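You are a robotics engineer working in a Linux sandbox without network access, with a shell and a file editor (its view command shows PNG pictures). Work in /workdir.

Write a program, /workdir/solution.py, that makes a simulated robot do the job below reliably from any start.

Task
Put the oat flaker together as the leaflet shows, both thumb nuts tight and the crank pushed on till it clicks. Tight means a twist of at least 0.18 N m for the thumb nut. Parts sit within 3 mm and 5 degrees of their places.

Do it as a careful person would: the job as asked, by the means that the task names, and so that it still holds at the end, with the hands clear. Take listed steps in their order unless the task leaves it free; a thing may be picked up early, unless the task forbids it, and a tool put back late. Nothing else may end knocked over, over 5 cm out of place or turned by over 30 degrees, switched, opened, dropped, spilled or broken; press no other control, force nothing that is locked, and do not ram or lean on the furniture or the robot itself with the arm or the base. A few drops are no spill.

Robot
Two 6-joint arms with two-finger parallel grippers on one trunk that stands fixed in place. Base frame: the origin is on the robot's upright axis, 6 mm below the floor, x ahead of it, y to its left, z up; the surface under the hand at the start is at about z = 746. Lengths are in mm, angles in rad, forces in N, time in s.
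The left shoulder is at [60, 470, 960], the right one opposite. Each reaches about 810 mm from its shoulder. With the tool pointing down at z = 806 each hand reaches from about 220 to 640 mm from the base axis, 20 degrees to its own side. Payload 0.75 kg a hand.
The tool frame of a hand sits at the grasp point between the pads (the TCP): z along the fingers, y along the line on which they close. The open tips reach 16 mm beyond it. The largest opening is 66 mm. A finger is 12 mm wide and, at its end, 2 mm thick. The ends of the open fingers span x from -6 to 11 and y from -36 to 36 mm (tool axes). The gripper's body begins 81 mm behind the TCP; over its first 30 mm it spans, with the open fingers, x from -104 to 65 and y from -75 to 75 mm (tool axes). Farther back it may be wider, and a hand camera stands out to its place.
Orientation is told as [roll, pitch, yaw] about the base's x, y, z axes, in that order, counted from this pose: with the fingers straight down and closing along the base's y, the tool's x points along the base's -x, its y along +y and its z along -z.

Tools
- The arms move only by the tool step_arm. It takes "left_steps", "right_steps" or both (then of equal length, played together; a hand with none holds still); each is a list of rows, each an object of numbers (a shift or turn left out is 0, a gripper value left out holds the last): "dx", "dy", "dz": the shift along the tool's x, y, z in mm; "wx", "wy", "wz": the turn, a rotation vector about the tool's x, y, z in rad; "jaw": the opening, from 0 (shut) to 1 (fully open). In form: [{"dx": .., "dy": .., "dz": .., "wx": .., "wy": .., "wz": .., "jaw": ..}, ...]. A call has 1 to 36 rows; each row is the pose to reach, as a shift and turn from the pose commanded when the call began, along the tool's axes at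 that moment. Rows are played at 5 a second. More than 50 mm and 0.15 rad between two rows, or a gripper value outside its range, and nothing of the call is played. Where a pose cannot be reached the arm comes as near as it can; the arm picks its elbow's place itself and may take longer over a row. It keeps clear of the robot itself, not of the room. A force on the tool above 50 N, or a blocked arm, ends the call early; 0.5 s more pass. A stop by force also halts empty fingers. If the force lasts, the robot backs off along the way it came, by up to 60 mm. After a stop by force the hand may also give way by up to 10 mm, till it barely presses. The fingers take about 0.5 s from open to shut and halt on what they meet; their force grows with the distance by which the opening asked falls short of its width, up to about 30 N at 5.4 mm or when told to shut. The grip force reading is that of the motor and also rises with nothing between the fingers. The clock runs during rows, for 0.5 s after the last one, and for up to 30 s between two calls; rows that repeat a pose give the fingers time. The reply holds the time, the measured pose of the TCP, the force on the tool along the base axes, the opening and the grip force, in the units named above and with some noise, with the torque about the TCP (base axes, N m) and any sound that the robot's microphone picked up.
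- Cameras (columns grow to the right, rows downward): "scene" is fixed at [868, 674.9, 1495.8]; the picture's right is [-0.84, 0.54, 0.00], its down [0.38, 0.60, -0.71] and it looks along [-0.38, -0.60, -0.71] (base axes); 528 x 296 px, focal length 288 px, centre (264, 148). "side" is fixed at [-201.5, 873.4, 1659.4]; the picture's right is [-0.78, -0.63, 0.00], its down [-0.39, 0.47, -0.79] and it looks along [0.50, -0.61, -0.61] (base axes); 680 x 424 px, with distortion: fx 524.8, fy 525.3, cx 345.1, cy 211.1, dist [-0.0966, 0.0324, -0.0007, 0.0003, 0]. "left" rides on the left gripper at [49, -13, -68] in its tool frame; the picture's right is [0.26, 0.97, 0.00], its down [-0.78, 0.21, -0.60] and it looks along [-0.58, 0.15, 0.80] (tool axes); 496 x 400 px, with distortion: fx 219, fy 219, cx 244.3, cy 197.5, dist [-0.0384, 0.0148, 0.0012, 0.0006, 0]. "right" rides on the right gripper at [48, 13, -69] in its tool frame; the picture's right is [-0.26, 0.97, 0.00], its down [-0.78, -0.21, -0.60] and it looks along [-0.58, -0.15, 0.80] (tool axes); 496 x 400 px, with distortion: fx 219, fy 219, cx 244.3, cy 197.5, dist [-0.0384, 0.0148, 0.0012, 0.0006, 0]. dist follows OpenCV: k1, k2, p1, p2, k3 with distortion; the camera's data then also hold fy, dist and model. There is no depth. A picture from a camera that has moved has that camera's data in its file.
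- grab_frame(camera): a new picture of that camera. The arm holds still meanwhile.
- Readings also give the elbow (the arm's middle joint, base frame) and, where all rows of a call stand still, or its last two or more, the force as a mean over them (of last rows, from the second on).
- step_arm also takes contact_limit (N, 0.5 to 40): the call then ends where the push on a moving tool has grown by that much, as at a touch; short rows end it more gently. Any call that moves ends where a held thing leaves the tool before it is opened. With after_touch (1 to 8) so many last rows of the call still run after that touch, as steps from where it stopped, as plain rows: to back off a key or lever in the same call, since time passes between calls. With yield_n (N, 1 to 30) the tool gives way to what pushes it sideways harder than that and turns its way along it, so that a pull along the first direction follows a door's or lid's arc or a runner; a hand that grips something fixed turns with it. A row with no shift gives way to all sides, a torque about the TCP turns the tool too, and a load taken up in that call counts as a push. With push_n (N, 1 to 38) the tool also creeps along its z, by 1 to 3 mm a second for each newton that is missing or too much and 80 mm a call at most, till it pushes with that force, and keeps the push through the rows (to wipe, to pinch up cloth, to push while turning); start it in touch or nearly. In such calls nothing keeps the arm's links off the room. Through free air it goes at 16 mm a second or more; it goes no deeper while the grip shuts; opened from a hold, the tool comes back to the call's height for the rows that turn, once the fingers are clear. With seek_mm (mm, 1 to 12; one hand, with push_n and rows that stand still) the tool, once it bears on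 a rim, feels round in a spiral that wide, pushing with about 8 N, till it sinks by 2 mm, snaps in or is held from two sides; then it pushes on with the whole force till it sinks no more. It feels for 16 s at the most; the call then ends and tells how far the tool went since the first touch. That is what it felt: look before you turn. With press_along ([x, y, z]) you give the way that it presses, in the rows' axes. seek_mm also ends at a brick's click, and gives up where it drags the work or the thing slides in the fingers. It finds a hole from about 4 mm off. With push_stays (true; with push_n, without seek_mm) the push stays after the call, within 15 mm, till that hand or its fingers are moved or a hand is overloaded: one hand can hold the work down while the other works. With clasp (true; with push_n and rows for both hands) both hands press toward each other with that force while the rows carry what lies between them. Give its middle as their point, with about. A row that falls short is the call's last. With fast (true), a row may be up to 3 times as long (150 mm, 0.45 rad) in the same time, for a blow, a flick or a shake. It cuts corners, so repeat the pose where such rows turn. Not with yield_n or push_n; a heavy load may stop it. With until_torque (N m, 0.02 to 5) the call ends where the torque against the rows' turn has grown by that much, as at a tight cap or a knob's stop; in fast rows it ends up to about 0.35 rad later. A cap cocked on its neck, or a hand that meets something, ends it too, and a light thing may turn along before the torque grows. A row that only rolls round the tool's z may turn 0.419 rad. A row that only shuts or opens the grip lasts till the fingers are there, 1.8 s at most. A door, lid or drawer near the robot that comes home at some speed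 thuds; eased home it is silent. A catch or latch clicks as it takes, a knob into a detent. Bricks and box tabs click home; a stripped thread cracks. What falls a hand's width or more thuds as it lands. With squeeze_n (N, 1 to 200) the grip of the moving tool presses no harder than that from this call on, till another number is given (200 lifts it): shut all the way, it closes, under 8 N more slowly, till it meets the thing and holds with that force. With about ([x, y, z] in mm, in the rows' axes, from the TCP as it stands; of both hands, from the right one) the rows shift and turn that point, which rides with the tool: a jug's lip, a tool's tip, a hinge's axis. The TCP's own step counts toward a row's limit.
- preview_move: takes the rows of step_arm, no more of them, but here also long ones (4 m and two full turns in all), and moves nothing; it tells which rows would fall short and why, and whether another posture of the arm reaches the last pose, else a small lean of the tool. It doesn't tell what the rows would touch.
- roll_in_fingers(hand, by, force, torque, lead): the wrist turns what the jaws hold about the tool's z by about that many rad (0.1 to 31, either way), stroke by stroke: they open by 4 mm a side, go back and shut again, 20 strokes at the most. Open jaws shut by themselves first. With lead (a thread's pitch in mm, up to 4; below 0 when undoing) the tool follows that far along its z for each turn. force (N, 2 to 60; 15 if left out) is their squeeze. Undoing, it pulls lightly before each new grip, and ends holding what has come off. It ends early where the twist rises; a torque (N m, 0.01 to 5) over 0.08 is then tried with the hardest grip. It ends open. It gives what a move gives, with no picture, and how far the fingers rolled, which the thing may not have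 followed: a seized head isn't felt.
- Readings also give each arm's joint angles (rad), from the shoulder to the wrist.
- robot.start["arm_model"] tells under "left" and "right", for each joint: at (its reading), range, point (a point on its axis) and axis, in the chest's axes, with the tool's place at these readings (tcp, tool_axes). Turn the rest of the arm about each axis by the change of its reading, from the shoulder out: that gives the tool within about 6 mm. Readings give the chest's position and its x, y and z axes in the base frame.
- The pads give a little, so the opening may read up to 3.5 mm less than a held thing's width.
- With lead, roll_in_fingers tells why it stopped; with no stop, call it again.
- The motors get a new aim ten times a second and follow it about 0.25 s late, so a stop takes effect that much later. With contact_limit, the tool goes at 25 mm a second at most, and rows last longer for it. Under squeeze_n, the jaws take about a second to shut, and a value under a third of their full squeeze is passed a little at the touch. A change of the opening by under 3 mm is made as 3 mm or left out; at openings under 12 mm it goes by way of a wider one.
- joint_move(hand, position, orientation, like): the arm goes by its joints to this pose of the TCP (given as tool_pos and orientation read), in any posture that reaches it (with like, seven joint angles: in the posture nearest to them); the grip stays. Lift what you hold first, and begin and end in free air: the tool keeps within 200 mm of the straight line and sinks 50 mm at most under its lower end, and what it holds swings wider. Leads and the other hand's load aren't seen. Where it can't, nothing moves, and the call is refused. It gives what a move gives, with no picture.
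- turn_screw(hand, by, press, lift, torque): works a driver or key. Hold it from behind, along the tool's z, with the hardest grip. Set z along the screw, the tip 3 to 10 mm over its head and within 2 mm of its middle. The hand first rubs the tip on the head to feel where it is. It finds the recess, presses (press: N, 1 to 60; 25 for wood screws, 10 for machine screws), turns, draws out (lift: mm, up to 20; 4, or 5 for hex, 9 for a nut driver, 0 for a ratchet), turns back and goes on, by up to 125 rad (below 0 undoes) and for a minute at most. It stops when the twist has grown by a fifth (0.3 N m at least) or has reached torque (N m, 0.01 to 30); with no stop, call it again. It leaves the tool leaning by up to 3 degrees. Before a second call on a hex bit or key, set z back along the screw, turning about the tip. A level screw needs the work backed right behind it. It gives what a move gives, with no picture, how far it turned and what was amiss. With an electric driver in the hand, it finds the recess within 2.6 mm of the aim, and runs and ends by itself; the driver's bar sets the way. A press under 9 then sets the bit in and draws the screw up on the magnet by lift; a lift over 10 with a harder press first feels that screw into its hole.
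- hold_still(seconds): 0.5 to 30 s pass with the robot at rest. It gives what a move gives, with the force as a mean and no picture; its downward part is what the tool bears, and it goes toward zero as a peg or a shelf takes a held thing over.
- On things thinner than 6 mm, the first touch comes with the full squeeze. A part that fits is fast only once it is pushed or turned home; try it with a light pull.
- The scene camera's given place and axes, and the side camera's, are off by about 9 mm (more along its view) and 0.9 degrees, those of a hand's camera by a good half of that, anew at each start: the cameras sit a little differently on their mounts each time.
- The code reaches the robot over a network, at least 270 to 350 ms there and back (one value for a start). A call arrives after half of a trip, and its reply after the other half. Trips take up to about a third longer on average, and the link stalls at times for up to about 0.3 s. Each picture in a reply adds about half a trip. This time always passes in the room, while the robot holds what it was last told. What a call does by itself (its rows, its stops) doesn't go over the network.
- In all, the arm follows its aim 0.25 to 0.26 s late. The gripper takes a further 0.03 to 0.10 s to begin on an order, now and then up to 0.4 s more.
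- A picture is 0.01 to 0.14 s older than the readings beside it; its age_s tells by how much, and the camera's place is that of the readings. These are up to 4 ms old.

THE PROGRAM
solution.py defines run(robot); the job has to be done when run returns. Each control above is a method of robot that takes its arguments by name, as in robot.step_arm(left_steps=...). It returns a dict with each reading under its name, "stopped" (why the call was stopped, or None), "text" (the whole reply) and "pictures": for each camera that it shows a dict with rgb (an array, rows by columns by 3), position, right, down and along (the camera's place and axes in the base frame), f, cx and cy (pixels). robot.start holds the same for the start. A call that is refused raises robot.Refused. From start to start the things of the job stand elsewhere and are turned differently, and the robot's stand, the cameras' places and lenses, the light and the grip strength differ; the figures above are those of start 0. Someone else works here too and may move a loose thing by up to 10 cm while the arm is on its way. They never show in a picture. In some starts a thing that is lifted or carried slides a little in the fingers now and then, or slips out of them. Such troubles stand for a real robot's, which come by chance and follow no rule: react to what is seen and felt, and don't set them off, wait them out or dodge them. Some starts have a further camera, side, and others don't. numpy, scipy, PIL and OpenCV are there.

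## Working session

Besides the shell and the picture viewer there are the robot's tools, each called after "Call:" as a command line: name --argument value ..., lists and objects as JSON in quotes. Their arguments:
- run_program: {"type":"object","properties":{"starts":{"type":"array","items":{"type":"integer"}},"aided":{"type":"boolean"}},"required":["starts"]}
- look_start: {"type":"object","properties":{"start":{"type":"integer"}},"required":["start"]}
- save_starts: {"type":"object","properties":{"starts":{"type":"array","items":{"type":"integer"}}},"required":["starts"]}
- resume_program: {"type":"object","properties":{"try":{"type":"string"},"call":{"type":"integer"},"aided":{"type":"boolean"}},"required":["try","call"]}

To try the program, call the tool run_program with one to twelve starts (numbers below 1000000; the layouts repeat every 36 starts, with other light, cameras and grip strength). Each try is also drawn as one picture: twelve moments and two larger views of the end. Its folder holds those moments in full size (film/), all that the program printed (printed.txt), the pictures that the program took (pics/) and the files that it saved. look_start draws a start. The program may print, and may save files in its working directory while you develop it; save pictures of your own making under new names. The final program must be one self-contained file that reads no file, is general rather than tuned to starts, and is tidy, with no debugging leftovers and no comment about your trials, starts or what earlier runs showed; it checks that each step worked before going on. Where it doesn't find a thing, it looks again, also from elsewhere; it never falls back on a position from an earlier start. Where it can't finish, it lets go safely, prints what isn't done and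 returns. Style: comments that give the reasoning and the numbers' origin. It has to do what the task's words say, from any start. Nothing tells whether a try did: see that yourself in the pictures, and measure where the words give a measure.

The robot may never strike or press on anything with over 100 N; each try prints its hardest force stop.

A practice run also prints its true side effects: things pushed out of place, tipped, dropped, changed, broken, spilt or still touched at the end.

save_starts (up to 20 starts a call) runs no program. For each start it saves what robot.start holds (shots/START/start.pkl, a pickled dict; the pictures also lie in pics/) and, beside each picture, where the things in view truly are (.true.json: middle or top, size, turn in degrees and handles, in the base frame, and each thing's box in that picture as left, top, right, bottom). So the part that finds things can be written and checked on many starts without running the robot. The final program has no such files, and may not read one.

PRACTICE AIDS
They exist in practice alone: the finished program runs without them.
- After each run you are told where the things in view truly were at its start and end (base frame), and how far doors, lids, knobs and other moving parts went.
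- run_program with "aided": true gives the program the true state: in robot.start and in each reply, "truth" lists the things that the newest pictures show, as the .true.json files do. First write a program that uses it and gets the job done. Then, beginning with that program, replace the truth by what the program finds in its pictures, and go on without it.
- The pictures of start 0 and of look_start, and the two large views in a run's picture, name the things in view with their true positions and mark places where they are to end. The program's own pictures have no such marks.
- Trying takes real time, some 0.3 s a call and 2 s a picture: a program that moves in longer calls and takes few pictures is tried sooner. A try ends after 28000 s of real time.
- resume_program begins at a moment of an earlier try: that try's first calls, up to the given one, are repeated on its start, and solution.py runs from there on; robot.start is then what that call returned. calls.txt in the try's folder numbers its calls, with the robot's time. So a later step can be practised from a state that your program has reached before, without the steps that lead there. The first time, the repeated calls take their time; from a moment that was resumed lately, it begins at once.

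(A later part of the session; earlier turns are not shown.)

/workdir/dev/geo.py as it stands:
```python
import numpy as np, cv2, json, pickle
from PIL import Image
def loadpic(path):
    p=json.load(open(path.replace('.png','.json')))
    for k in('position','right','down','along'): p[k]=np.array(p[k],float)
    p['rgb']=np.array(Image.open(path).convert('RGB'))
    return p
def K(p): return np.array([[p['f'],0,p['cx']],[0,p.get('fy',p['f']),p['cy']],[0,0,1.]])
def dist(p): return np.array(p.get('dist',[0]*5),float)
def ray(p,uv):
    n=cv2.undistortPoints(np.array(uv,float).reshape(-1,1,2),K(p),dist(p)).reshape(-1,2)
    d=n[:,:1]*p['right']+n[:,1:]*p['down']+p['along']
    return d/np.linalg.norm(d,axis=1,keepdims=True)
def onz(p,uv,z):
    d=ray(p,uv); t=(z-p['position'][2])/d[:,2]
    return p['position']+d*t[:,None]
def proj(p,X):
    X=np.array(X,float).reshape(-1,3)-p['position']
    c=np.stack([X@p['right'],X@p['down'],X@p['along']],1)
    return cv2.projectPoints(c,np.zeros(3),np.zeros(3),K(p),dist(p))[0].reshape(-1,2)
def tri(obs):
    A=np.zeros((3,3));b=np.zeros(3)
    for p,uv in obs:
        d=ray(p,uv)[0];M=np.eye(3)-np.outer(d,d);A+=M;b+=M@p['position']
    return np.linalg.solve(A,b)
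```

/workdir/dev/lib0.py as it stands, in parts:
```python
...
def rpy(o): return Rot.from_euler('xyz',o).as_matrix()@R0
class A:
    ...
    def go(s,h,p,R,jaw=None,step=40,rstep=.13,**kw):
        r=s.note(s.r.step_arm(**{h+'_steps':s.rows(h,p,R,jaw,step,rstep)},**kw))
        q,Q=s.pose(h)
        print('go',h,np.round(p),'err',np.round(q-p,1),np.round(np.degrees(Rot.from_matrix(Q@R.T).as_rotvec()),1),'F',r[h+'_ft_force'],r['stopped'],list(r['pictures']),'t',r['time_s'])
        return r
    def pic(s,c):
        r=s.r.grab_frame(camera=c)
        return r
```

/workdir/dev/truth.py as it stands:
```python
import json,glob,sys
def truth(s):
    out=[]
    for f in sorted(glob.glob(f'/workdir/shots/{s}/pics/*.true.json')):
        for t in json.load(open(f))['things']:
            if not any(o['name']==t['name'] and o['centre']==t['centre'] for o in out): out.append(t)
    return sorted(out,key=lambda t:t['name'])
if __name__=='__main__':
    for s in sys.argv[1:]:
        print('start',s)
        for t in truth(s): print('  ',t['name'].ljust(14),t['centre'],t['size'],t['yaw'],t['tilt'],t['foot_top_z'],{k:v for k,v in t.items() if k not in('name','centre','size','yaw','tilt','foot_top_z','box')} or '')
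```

```bash
cd /workdir; ls runs/004_start0 runs/004_start0/*; head -60 runs/004_start0/printed.txt; head -30 runs/004_start0/calls.txt
```

```text
runs/004_start0/calls.txt
runs/004_start0/film.png
runs/004_start0/printed.txt
runs/004_start0/solution.py

runs/004_start0:
calls.txt
film
film.png
pics
printed.txt
solution.py

runs/004_start0/film:
00_0s.png
01_5s.png
02_5s.png
03_11s.png
04_17s.png
05_24s.png
06_24s.png
07_29s.png
08_35s.png
09_41s.png
10_41s.png
11_42s.png

runs/004_start0/pics:
000_left.json
000_left.png
000_right.json
000_right.png
000_scene.json
000_scene.png
000_side.json
000_side.png
003_left.json
003_left.png
006_left.json
006_left.png
008_left.json
008_left.png
010_left.json
010_left.png
012_left.json
012_left.png
015_left.json
015_left.png
017_left.json
017_left.png
019_left.json
019_left.png
022_left.json
022_left.png
025_left.json
025_left.png
027_left.json
027_left.png
030_left.json
030_left.png
032_left.json
032_left.png
035_left.json
035_left.png
037_left.json
037_left.png
039_left.json
039_left.png
042_right.json
042_right.png
044_right.json
044_right.png
046_right.json
046_right.png
049_right.json
049_right.png
['Refused', 'start']
go right [ 330 -330 1000] err [ 0.8  1.2 -1.5] [0.  0.3 0. ] F [6.9, 4.3, 2.2] None [] t 1.7
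go left [ 825.  163. 1007.] err [-295.5    0.6   44.4] [ 0.4 15.6  0.2] F [-5.6, 3.1, -1.1] None [] t 3.8
time_s: 3.8
left_tool_pos: [529.6, 163.6, 1051.2]
left_orientation: [0.007, -0.177, 0.002]
left_ft_force: [-5.6, 3.1, -1.1]
left_moment: [-0.1, 0.03, 0.08]
left_gripper_width: 66.0
left_grasp_force: 0.1
left_joint angles: [0.616, 0.853, 0.0, 0.248, -0.113, 1.899, 0.574]
left_elbow: [276.1, 317.0, 1111.9]
left hand out of reach, approached as far as the arm can: row 6 (row 6: the arm is stretched; short by 16.0 mm and 0.017 rad)
right_tool_pos: [330.0, -328.8, 997.8]
right_orientation: [0.005, 0.004, 0.002]
right_ft_force: [6.0, 4.9, 1.8]
right_moment: [-0.09, 0.06, -0.06]
right_gripper_width: 66.0
right_grasp_force: 0.1
right_joint angles: [0.478, -0.155, 0.0, 1.953, 0.005, 1.344, 0.473]
right_elbow: [71.0, -463.9, 1265.9]
left joints allow a turn about the tool's z of: [3.491, -2.443]
chest position: [0.1, 0.1, 960.1]
chest axes: [[1.0, 0.0, 0.0], [0.0, 1.0, 0.0], [0.0, 0.0, 1.0]]
dict_keys(['stopped', 'text', 'time_s', 'left_tool_pos', 'left_orientation', 'left_ft_force', 'left_moment', 'left_gripper_width', 'left_grasp_force', 'left_joint angles', 'left_elbow', 'left hand out of reach, approached as far as the arm can', 'right_tool_pos', 'right_orientation', 'right_ft_force', 'right_moment', 'right_gripper_width', 'right_grasp_force', 'right_joint angles', 'right_elbow', "left joints allow a turn about the tool's z of", 'chest position', 'chest axes', 'truth', 'pictures'])
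taken
dict_keys(['stopped', 'text', 'taken', 'truth', 'pictures'])
go left [ 825.   53. 1007.] err [-295.2  110.4   44.5] [ 0.4 15.6  0.2] F [-4.3, 2.4, -0.3] None [] t 5.4
go left [ 825.  -57. 1007.] err [-294.6  220.    43.8] [ 0.3 15.6  0.2] F [-4.2, 2.9, -0.5] None [] t 7.0
go left [782. 163. 928.] err [-248.4   -0.6  119.3] [ 0.2 15.3  0.1] F [-3.7, 1.8, 0.8] None [] t 8.7
go left [782.  53. 928.] err [-247.2  108.7  119.8] [-0.1 15.   0.1] F [-3.0, 0.6, 2.0] None [] t 10.3
go left [782. -57. 928.] err [-246.5  218.5  117.1] [-0.  15.1  0.1] F [-3.8, 1.0, 0.6] None [] t 11.9
go left [744. 163. 859.] err [-193.    -0.9  171.4] [-0.1 13.9  0.2] F [-0.5, -0.6, -0.2] None [] t 13.5
go left [744.  53. 859.] err [-188.9  107.8  165.7] [ 0.  13.4 -0.3] F [-5.4, 3.2, -0.3] None [] t 15.1
go left [744. -57. 859.] err [-188.6  217.6  165.5] [ 0.  13.3 -0.2] F [-2.7, 1.2, 1.2] None [] t 16.7
go left [ 500  100 1000] err [51.7 56.4 12.2] [  0.6 -11.   -0.2] F [3.9, -2.2, -0.7] None [] t 18.3
go left [520  60 960] err [29.1 96.  48.6] [  0.6 -27.3  -0.4] F [-2.4, 1.8, -2.4] None [] t 19.4
go left [560  40 930] err [-11.2 116.1  81.3] [  0.4 -44.6  -0.4] F [-3.5, 3.1, -2.7] None [] t 21.0
go left [470  40 880] err [ 3.5  4.2 12.2] [ 0.2 -1.2 -0.5] F [-4.7, 5.6, 1.3] None [] t 23.5
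go left [520 300 960] err [-10.9 -45.1 -16.5] [-0.8 -6.5  1. ] F [-5.0, 2.3, 0.7] None [] t 26.5
go left [420 300 900] err [ 0.5 -1.9 -3.6] [-0.1  0.3 -0.5] F [12.5, -4.6, -2.6] None [] t 28.6
go left [600 220 900] err [-96.9  45.6   5.4] [-0.5 -0.2 -0.2] F [-16.8, 6.2, -1.3] None [] t 30.7
go left [600 400 950] err [ -96.2 -133.9  -44.6] [-0.3 -0.4 -0.2] F [0.0, -0.3, 1.1] None [] t 32.3
go right [ 520 -350  960] err [-13.3   0.3   3.8] [ 0.3 -2.6 -0.2] F [-16.9, -4.0, -2.5] None [] t 34.8
go right [ 480 -310  860] err [ 2.1 -1.   3.7] [ 0.2 -0.7  0.1] F [1.8, 0.9, 2.4] None [] t 36.8
go right [ 470 -420  850] err [-4.6  3.6 -9.8] [-0.2  1.5 -0.4] F [13.7, 1.5, -3.0] None [] t 38.8
go right [ 620 -350  930] err [-83.4 -39.7 -38.8] [ 0.4 -0.6  0.1] F [-7.4, -1.7, 1.1] None [] t 40.8
1 1.7 s step_arm
2 3.8 s step_arm
3 4.2 s grab_frame
4 5.4 s step_arm
5 5.8 s grab_frame
6 7.0 s step_arm
7 7.4 s grab_frame
8 8.7 s step_arm
9 9.0 s grab_frame
10 10.3 s step_arm
11 10.6 s grab_frame
12 11.9 s step_arm
13 12.2 s grab_frame
14 13.5 s step_arm
15 13.8 s grab_frame
16 15.1 s step_arm
17 15.4 s grab_frame
18 16.7 s step_arm
19 17.1 s grab_frame
20 18.3 s step_arm
21 19.4 s step_arm
22 19.8 s grab_frame
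23 21.0 s step_arm
24 21.4 s grab_frame
25 23.5 s step_arm
26 23.9 s grab_frame
27 26.5 s step_arm
28 26.9 s grab_frame
29 28.6 s step_arm
30 29.0 s grab_frame
```

View /workdir/runs/004_start0/film.png

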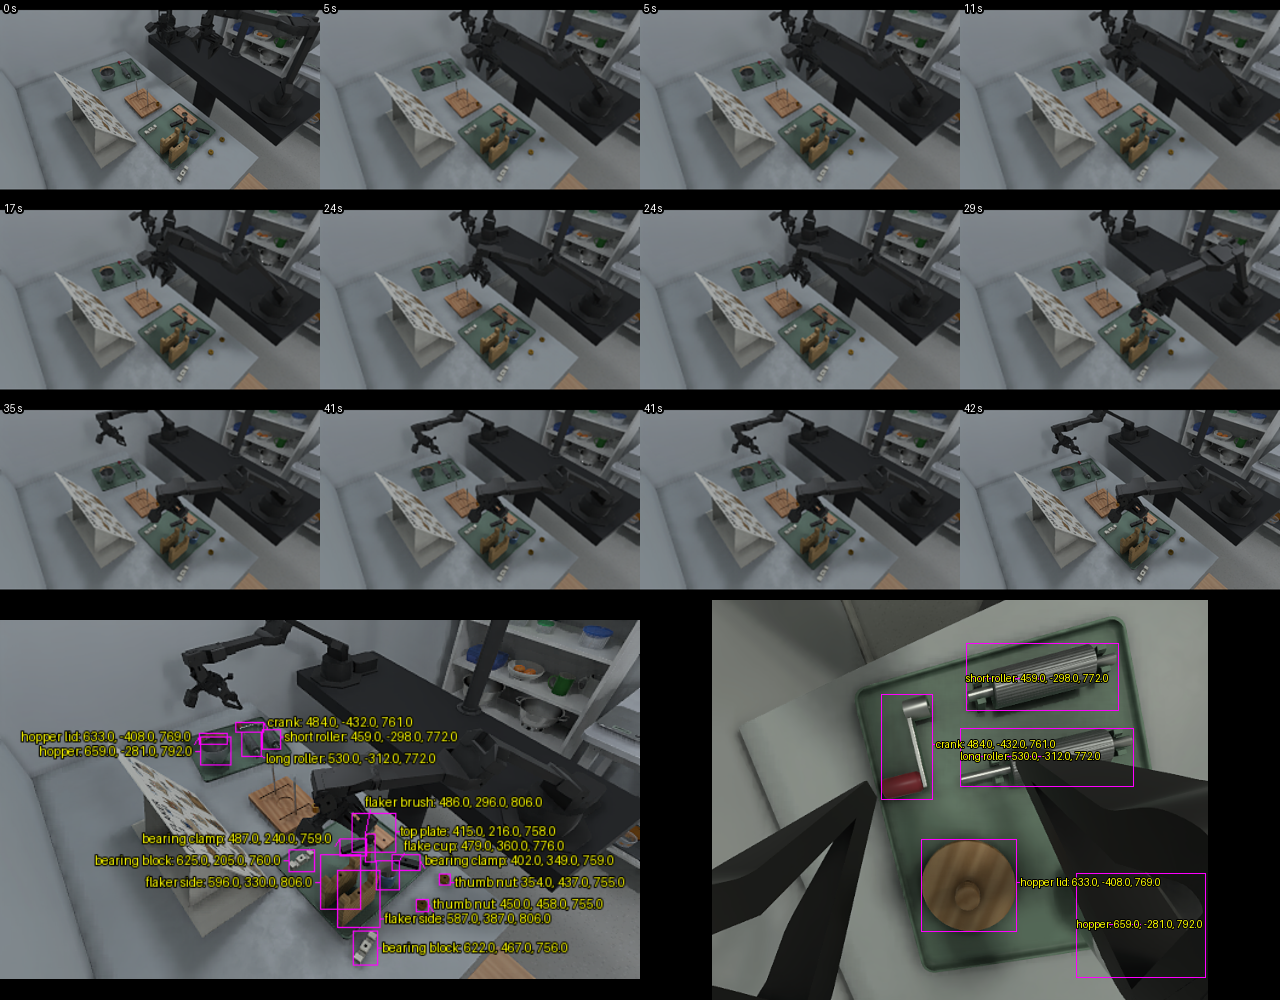

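```bash
cd /workdir; cat > dev/mont.py <<'E'
import sys
from PIL import Image, ImageDraw
def mont(files,out,cols=2,scale=1.0,rot=0,crop=None):
    ims=[]
    for f in files:
        im=Image.open(f).convert('RGB') if isinstance(f,str) else Image.fromarray(f)
        if crop: im=im.crop(crop)
        if rot: im=im.rotate(rot,expand=True)
        if scale!=1: im=im.resize((int(im.width*scale),int(im.height*scale)),Image.BICUBIC)
        if isinstance(f,str): ImageDraw.Draw(im).text((3,3),f.split('/')[-1],fill=(255,255,0))
        ims.append(im)
    w=max(i.width for i in ims);h=max(i.height for i in ims)
    M=Image.new('RGB',(w*cols,h*((len(ims)+cols-1)//cols)))
    for i,im in enumerate(ims): M.paste(im,((i%cols)*w,(i//cols)*h))
    M.save(out)
if __name__=='__main__':
    import argparse
    a=argparse.ArgumentParser();a.add_argument('f',nargs='+');a.add_argument('-o',default='/workdir/dev/m.png');a.add_argument('-c',type=int,default=2);a.add_argument('-s',type=float,default=1);a.add_argument('-r',type=int,default=0);a.add_argument('--crop',default=None)
    a=a.parse_args(); mont(a.f,a.o,a.c,a.s,a.r,tuple(map(int,a.crop.split(','))) if a.crop else None)
E
cd runs/004_start0/pics; python3 /workdir/dev/mont.py 019_left.png 027_left.png 032_left.png 037_left.png 044_right.png 046_right.png -c 3 -s 1.3 -r 180
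```

```text
(no output)
```

View /workdir/dev/m.png

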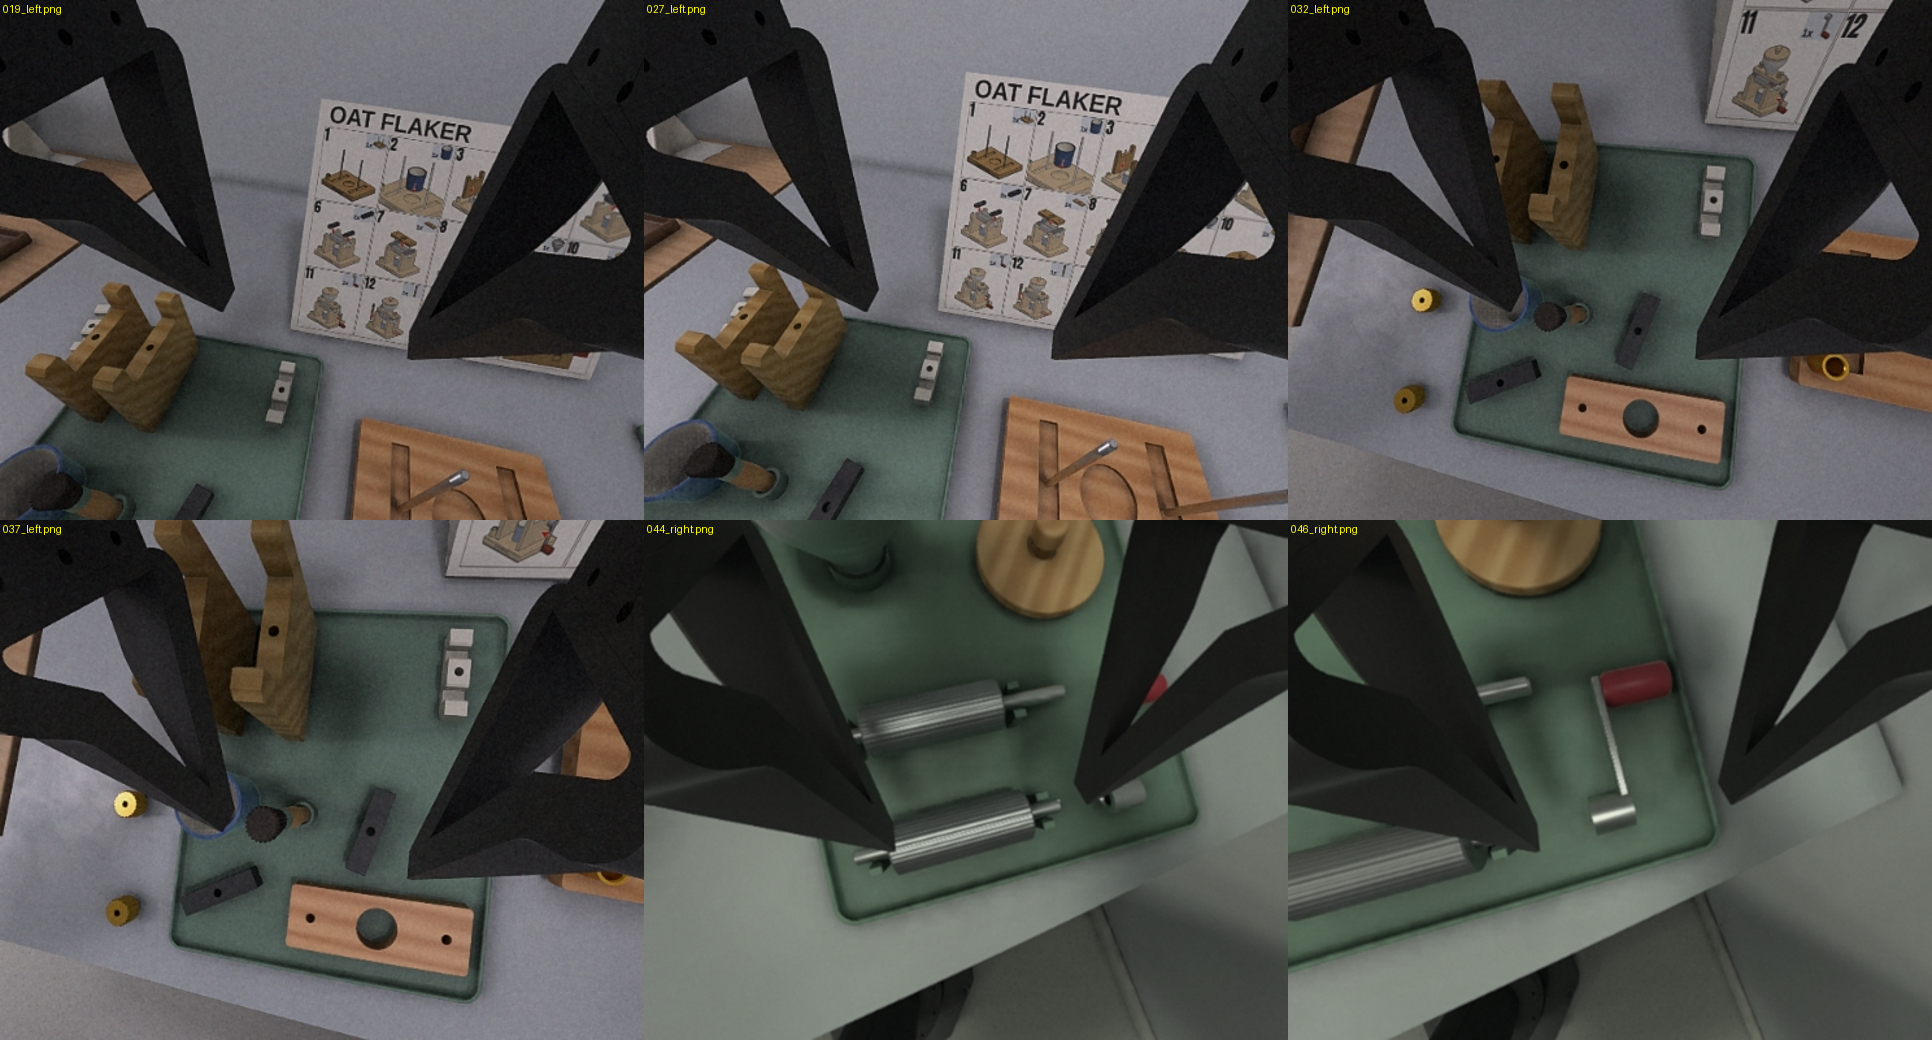

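```bash
cd /workdir; cat >> dev/lib0.py <<'E'
SH={'left':np.array([60.,470,960]),'right':np.array([60.,-470,960])}
def wrist_reach(h,p,R): return np.linalg.norm(np.array(p)-199.7*R[:,2]-SH[h])
def look_R(h,along,down_hint):
    # tool orientation whose camera looks along `along`, picture's down near down_hint
    s=1 if h=='left' else -1
    a=np.array([-.58,.15*s,.8]); a/=np.linalg.norm(a); d=np.array([-.78,.21*s,-.6]); d-=a*(a@d); d/=np.linalg.norm(d)
    A_=np.array(along,float); A_/=np.linalg.norm(A_); D=np.array(down_hint,float); D-=A_*(A_@D); D/=np.linalg.norm(D)
    return np.stack([np.cross(D,A_),D,A_],1)@np.stack([np.cross(d,a),d,a],1).T
E
cat > dev/ex2.py <<'E'
def run(robot):
    a=A(robot)
    a.go('right',[330,-330,1000],rpy([0,0,0]))
    a.go('left',[450,200,1020],rpy([0,-.5,0]))
    for h,ps in (('left',[([740,200,1000],[0,-1.2,-.3]),([730,150,960],[0,-1.2,-.4]),([700,100,960],[0,-1.2,-.5]),([700,170,900],[0,-1.,-.3]),([690,130,860],[0,-.9,-.4]),([670,70,880],[0,-1.0,-.6])]),
                 ('right',[([740,-130,1000],[0,-1.2,.5]),([710,-80,960],[0,-1.2,.6]),([670,-30,960],[0,-1.2,.6]),([700,-110,900],[0,-1.,.5]),([680,-80,860],[0,-.95,.55]),([660,-30,880],[0,-1.05,.65])])):
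        for p,o in ps:
            print(wrist_reach(h,p,rpy(o)))
            a.go(h,p,rpy(o),jaw=1); a.pic(h)
            a.go(h,p,rpy(o),jaw=0); a.pic(h)
        a.go(h,[400,300 if h=='left' else -300,1020],rpy([0,-.3,0]),jaw=1)
E
cat dev/lib0.py dev/ex2.py > solution.py
```

```text
(no output)
```

Call:
run_program --starts '[0]'

```text
start 0: the program ran to its end; ended at 59 s after 52 calls; force stops 0; side effects: none; picture: runs/005_start0/film.png
truly, at the start (base frame, mm): flaker side middle [587.0, 387.0, 806.0], turned -81.0 degrees; bearing block middle [622.0, 467.0, 756.0], turned 112.0 degrees; bearing clamp middle [402.0, 349.0, 759.0], turned -142.0 degrees; flaker side middle [596.0, 330.0, 806.0], turned -81.0 degrees; bearing block middle [625.0, 205.0, 760.0], turned -81.0 degrees; bearing clamp middle [487.0, 240.0, 759.0], turned 84.0 degrees; flake cup middle [479.0, 360.0, 776.0], turned -81.0 degrees; top plate middle [415.0, 216.0, 758.0], turned -81.0 degrees; flaker brush middle [486.0, 296.0, 806.0], turned -81.0 degrees; short roller middle [459.0, -298.0, 772.0], turned 178.0 degrees; long roller middle [530.0, -312.0, 772.0], turned 178.0 degrees; hopper middle [659.0, -281.0, 792.0], turned -92.0 degrees; hopper lid middle [633.0, -408.0, 769.0], turned 147.0 degrees; thumb nut middle [354.0, 437.0, 755.0], turned 75.0 degrees; thumb nut middle [450.0, 458.0, 755.0], turned 7.0 degrees; crank middle [484.0, -432.0, 761.0], turned -2.0 degrees
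truly, at the end (base frame, mm): flaker side middle [587.0, 387.0, 806.0], turned -81.0 degrees; bearing block middle [622.0, 467.0, 756.0], turned 112.0 degrees; bearing clamp middle [402.0, 349.0, 759.0], turned -142.0 degrees; flaker side middle [596.0, 330.0, 806.0], turned -81.0 degrees; bearing block middle [625.0, 205.0, 760.0], turned -81.0 degrees; bearing clamp middle [487.0, 240.0, 759.0], turned 84.0 degrees; flake cup middle [479.0, 360.0, 776.0], turned -81.0 degrees; top plate middle [415.0, 216.0, 758.0], turned -81.0 degrees; flaker brush middle [486.0, 296.0, 806.0], turned -81.0 degrees; short roller middle [459.0, -298.0, 772.0], turned 178.0 degrees; long roller middle [530.0, -312.0, 772.0], turned 178.0 degrees; hopper middle [659.0, -281.0, 792.0], turned -92.0 degrees; hopper lid middle [633.0, -408.0, 769.0], turned 147.0 degrees; thumb nut middle [354.0, 437.0, 755.0], turned 75.0 degrees; thumb nut middle [450.0, 458.0, 755.0], turned 7.0 degrees; crank middle [484.0, -432.0, 761.0], turned -2.0 degrees
0
561.3094530231266
go left [730 150 960] err [0.7 0.7 0.2] [0.4 0.  0. ] F [-9.4, 9.2, 3.4] None [] t 9.8
go left [730 150 960] err [ 1.5 -2.3  4.4] [-0.2 -0.9 -0.6] F [0.4, -0.9, 2.5] None [] t 11.4
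557.9136174354866
go left [700 100 960] err [  0.2   2.  -16.1] [ 0.8  0.8 -0. ] F [8.9, -11.3, -4.4] None [] t 13.2
go left [700 100 960] err [-0.8  2.2 -9.5] [0.2 1.2 0.1] F [2.0, -2.1, -6.2] None [] t 14.9
543.0007607661207
go left [700 170 900] err [ 1.9 -3.2  8.1] [-0.6 -1.  -0.3] F [12.0, -7.5, -5.1] None [] t 16.9
go left [700 170 900] err [ 0.  -0.4  2.6] [-0.1 -0.1  0.3] F [9.7, -7.3, -3.7] None [] t 18.6
560.8799312180223
go left [690 130 860] err [-0.5  1.8 10.7] [ 0.  -0.7  0.1] F [-14.6, 8.6, 1.8] None [] t 20.4
go left [690 130 860] err [ 0.3 -0.6  0. ] [ 0.   0.1 -0.3] F [-12.5, 10.4, 3.0] None [] t 22.6
562.1447401459911
go left [670  70 880] err [-0.3  0.6 -3. ] [0.2 0.2 0.3] F [-13.7, 7.3, 2.5] None [] t 24.4
go left [670  70 880] err [-0.4 -1.5 -1. ] [-0.1 -0.1 -0.2] F [-10.1, 5.9, 0.6] None [] t 26.5
go left [ 400  300 1020] err [ 3.3 -1.9 -0.7] [-0.5 -0.7 -0.3] F [6.6, -5.2, 2.2] None [] t 30.0
585.1865339558547
go right [ 740 -130 1000] err [-2.   2.4 -2.8] [-0.3  1.   0.2] F [-17.0, -5.8, -0.7] None [] t 33.3
go right [ 740 -130 1000] err [ 1.1 -0.7  0.8] [0.4 0.  0. ] F [-11.6, -3.4, 0.8] None [] t 35.4
576.8895800565488
go right [710 -80 960] err [ 2.7 -2.1  6.6] [-0.  -0.8 -0.3] F [1.1, 1.1, 2.4] None [] t 37.5
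go right [710 -80 960] err [ 1.1 -1.8  1.1] [ 0.  -0.3 -0. ] F [1.3, 0.3, 3.3] None [] t 39.3
570.6850773415862
go right [670 -30 960] err [ -4.    4.9 -22.7] [-0.7  1.9  0.4] F [14.8, 12.9, -2.7] None [] t 41.1
go right [670 -30 960] err [-0.2 -0.9 -2.6] [-0.7 -0.3 -0.3] F [11.6, 11.9, -4.2] None [] t 43.2
568.2994812765808
go right [ 700 -110  900] err [ 3.6 -2.2 25.9] [ 1.8 -1.6 -0.3] F [-0.9, 0.3, 2.7] None [] t 45.2
go right [ 700 -110  900] err [ 1.7 -4.2 -3.5] [-0.6  0.1 -0. ] F [-3.7, -3.7, 2.9] None [] t 47.4
570.2653878523348
go right [680 -80 860] err [-3.2  2.6 -3.5] [-0.2  0.5  0.3] F [-13.0, -9.8, 2.9] None [] t 49.2
go right [680 -80 860] err [-0.9  2.8  0.2] [-0.2  0.1 -0. ] F [-13.7, -9.4, 2.4] None [] t 50.8
571.1805503237322
go right [660 -30 880] err [ 1.  -0.1 -2. ] [ 0.3 -0.2 -0.1] F [4.2, 3.4, 1.5] None [] t 52.8
go right [660 -30 880] err [-0.3 -0.9 -4.2] [-0.5  0.2  0.3] F [-5.1, -4.3, -0.9] None [] t 54.9
go right [ 400 -300 1020] err [-0.9  2.4 -0.4] [ 0.9 -0.8  0.2] F [7.1, 4.2, 1.4] None [] t 58.5
```

```bash
cd /workdir/runs/005_start0/pics; ls *.png; python3 /workdir/dev/mont.py $(ls *_left.png *_right.png | grep -v ^000) -c 6 -s .66 -r 180
```

```text
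000_left.png
000_right.png
000_scene.png
000_side.png
005_left.png
007_left.png
009_left.png
012_left.png
014_left.png
016_left.png
019_left.png
021_left.png
023_left.png
026_left.png
028_left.png
030_left.png
034_right.png
037_right.png
039_right.png
041_right.png
044_right.png
046_right.png
048_right.png
051_right.png
053_right.png
055_right.png
058_right.png
060_right.png
```

View /workdir/dev/m.png

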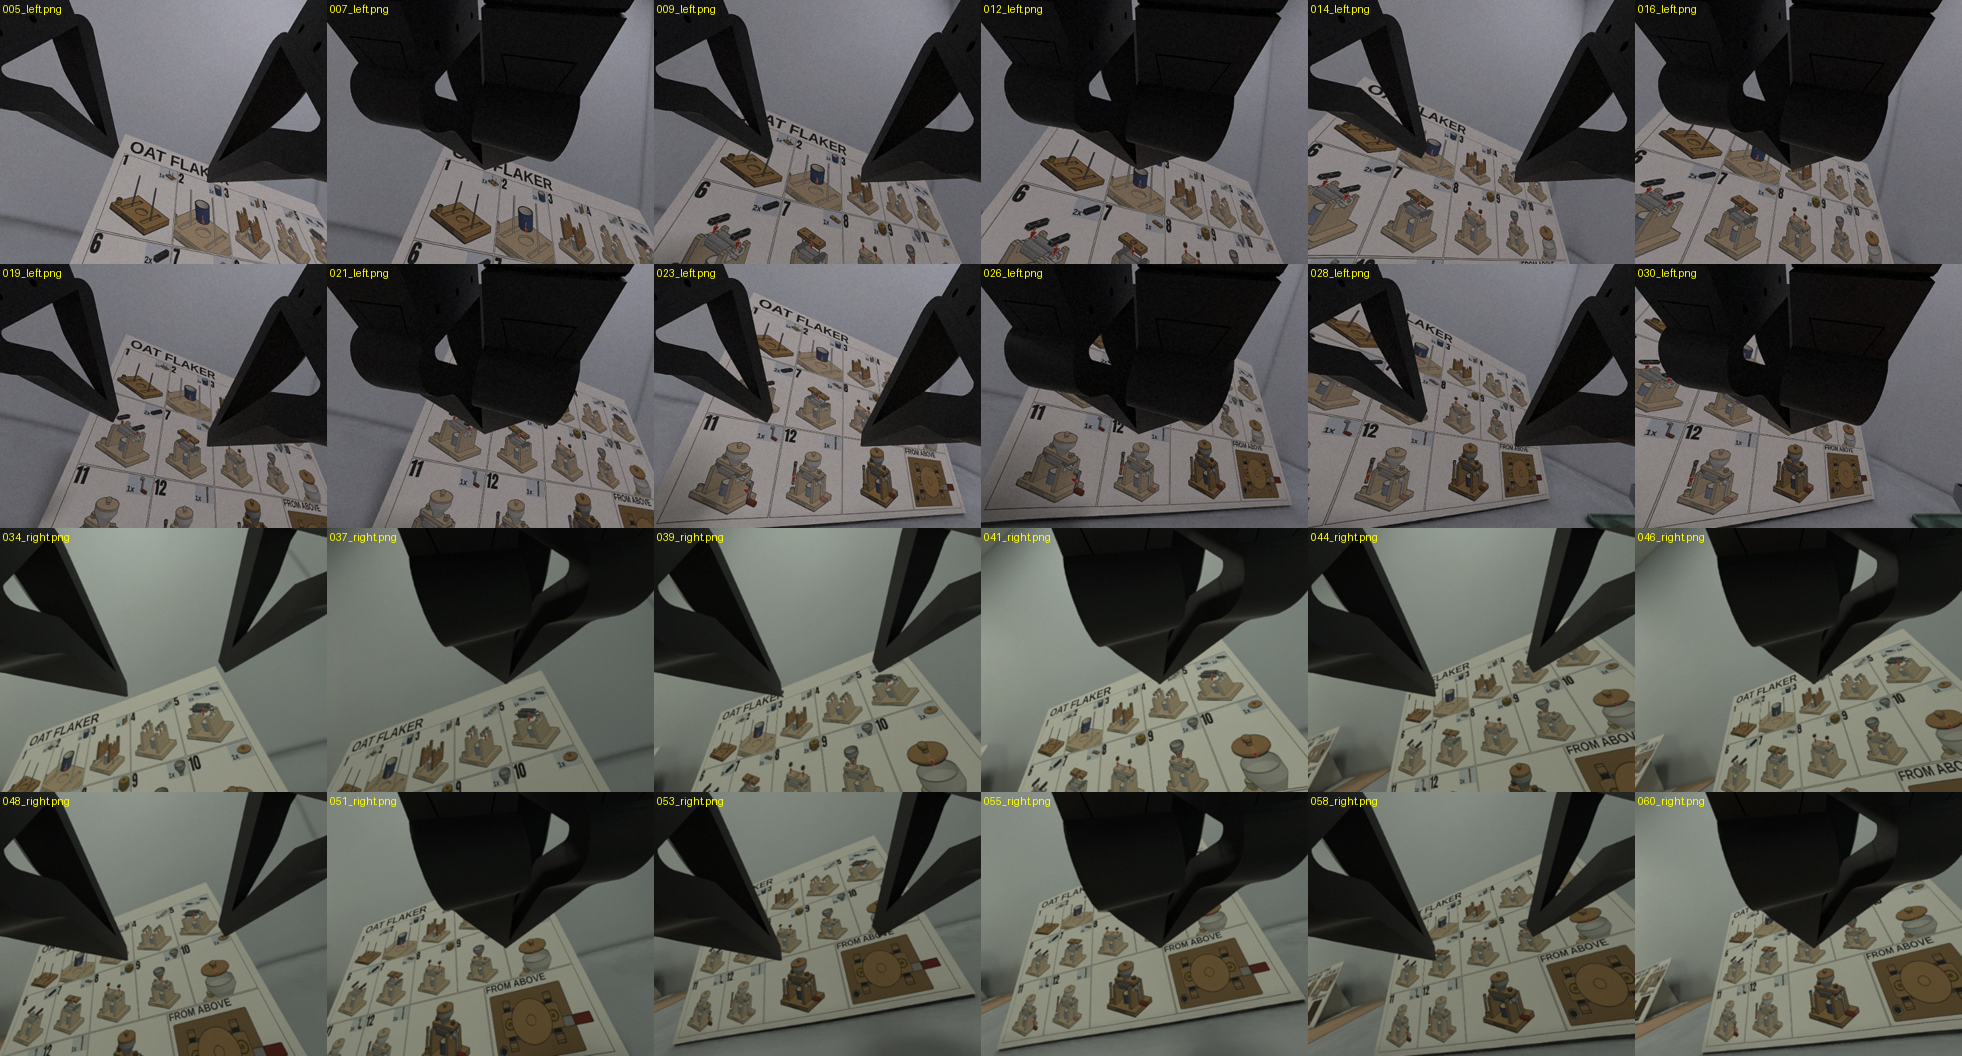

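```bash
cd /workdir; python3 - <<'E'
import sys; sys.path.insert(0,'dev')
from geo import *
from mont import mont
n=np.array([-.87,0,.48]); up=np.array([.48,0,.87]); c0=np.array([775,55,750.])
def rect(f,y0,y1,v0,v1,s=4):
    p=loadpic('runs/005_start0/pics/'+f+'.png')
    Y,V=np.meshgrid(np.arange(y0,y1,-1/s),np.arange(v1,v0,-1/s))
    X=c0+V[...,None]*up; X[...,1]=Y
    uv=proj(p,X).reshape(*Y.shape,2).astype(np.float32)
    im=cv2.remap(p['rgb'],uv[...,0],uv[...,1],cv2.INTER_CUBIC)
    return np.clip(im*(235/np.percentile(im,95,axis=(0,1))),0,255).astype(np.uint8)
mont([rect('005_left',260,-20,160,310,3.5),rect('034_right',130,-150,160,310,3.5),rect('014_left',260,-20,90,240,3.5),rect('039_right',130,-150,90,240,3.5),rect('023_left',260,-20,-20,130,3.5),rect('053_right',130,-150,-20,130,3.5)],'dev/m.png',2)
E
```

```text
(no output)
```

View /workdir/dev/m.png

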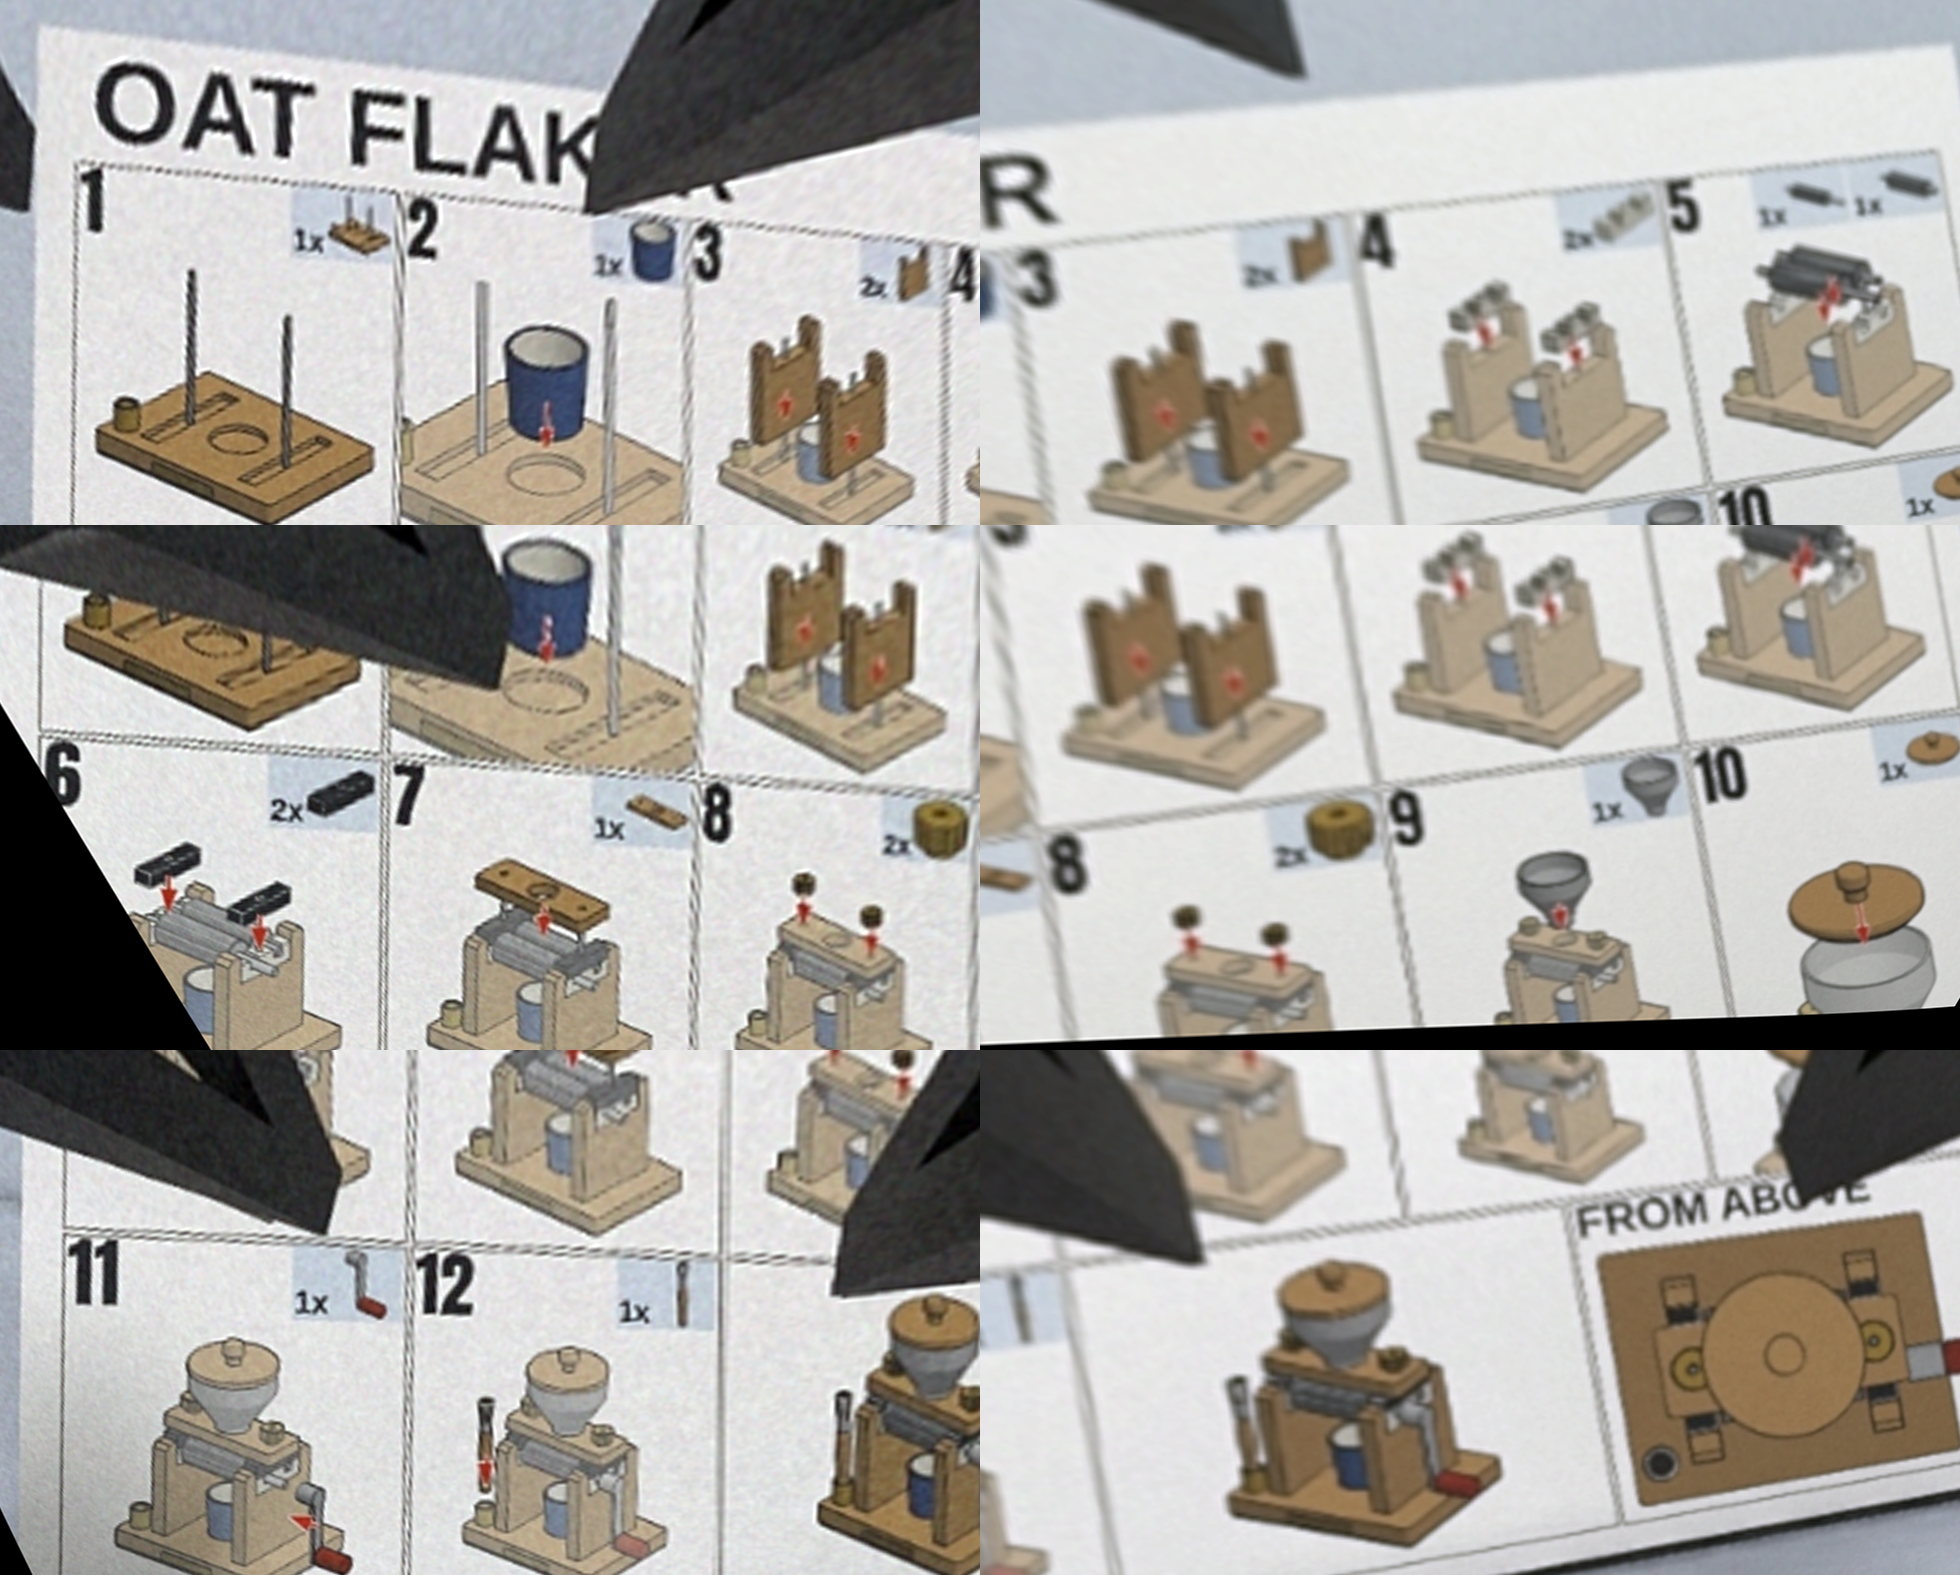

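```bash
cd /workdir
python3 - <<'E'
import sys; sys.path.insert(0,'dev')
from geo import *
from mont import mont
from truth import truth
from scipy.optimize import least_squares
from scipy.spatial.transform import Rotation as Rot
ims=[]
for s in range(36):
    best=[]
    T=truth(s); z0=min(t['foot_top_z'][0] for t in T if t['name']=='flaker side')-5
    for cam in ('side','scene'):
        p=loadpic(f'shots/{s}/pics/000_{cam}.png'); tt=json.load(open(f'shots/{s}/pics/000_{cam}.true.json'))['things']
        X=np.array([t['centre'] for t in tt]); U=np.array([[(t['box'][0]+t['box'][2])/2,(t['box'][1]+t['box'][3])/2] for t in tt])
        def mk(x):
            R=Rot.from_rotvec(x[3:]/1000).as_matrix(); q=dict(p); q['position']=p['position']+x[:3]
            for k in('right','down','along'): q[k]=R@p[k]
            return q
        x=least_squares(lambda x:np.r_[(proj(mk(x),X)-U).ravel(),x/10],np.zeros(6),loss='soft_l1').x
        q=mk(x)
        Xg,Yg=np.meshgrid(np.arange(700,250,-2.),np.arange(150,-300,-2.),indexing='ij')
        uv=proj(q,np.stack([Xg,Yg,Xg*0+z0+18],-1)).reshape(*Xg.shape,2).astype(np.float32)
        im=cv2.remap(p['rgb'],uv[...,0],uv[...,1],cv2.INTER_CUBIC)
        f=im.astype(float); m=((f[...,0]>1.35*f[...,2])&(f[...,0]>f[...,1]*1.05)&(f[...,0]>70)).astype(np.uint8)
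        m=cv2.morphologyEx(m,cv2.MORPH_CLOSE,np.ones((5,5)))
        n,lab,st,c=cv2.connectedComponentsWithStats(m)
        if n>1:
            i=1+np.argmax(st[1:,4]); r=cv2.minAreaRect(np.argwhere(lab==i)[:,::-1].astype(np.float32))
            best.append((st[i,4],im,r))
    a,im,r=max(best,key=lambda b:b[0])
    x,y=700-2*r[0][1],150-2*r[0][0]
    print(s,a*4,round(x),round(y),np.round(np.array(r[1])*2),round(-((r[2]+45)%90-45)),'dL',round(np.hypot(x-60,y-470)),'dR',round(np.hypot(x-60,y+470)),'z',z0)
    im=im.copy(); cv2.putText(im,str(s),(2,12),0,.4,(255,255,0)); ims.append(im)
mont(ims,'dev/m.png',9,.9)
E
```

```text
Traceback (most recent call last):
  File "<stdin>", line 13, in <module>
KeyError: 'box'
```

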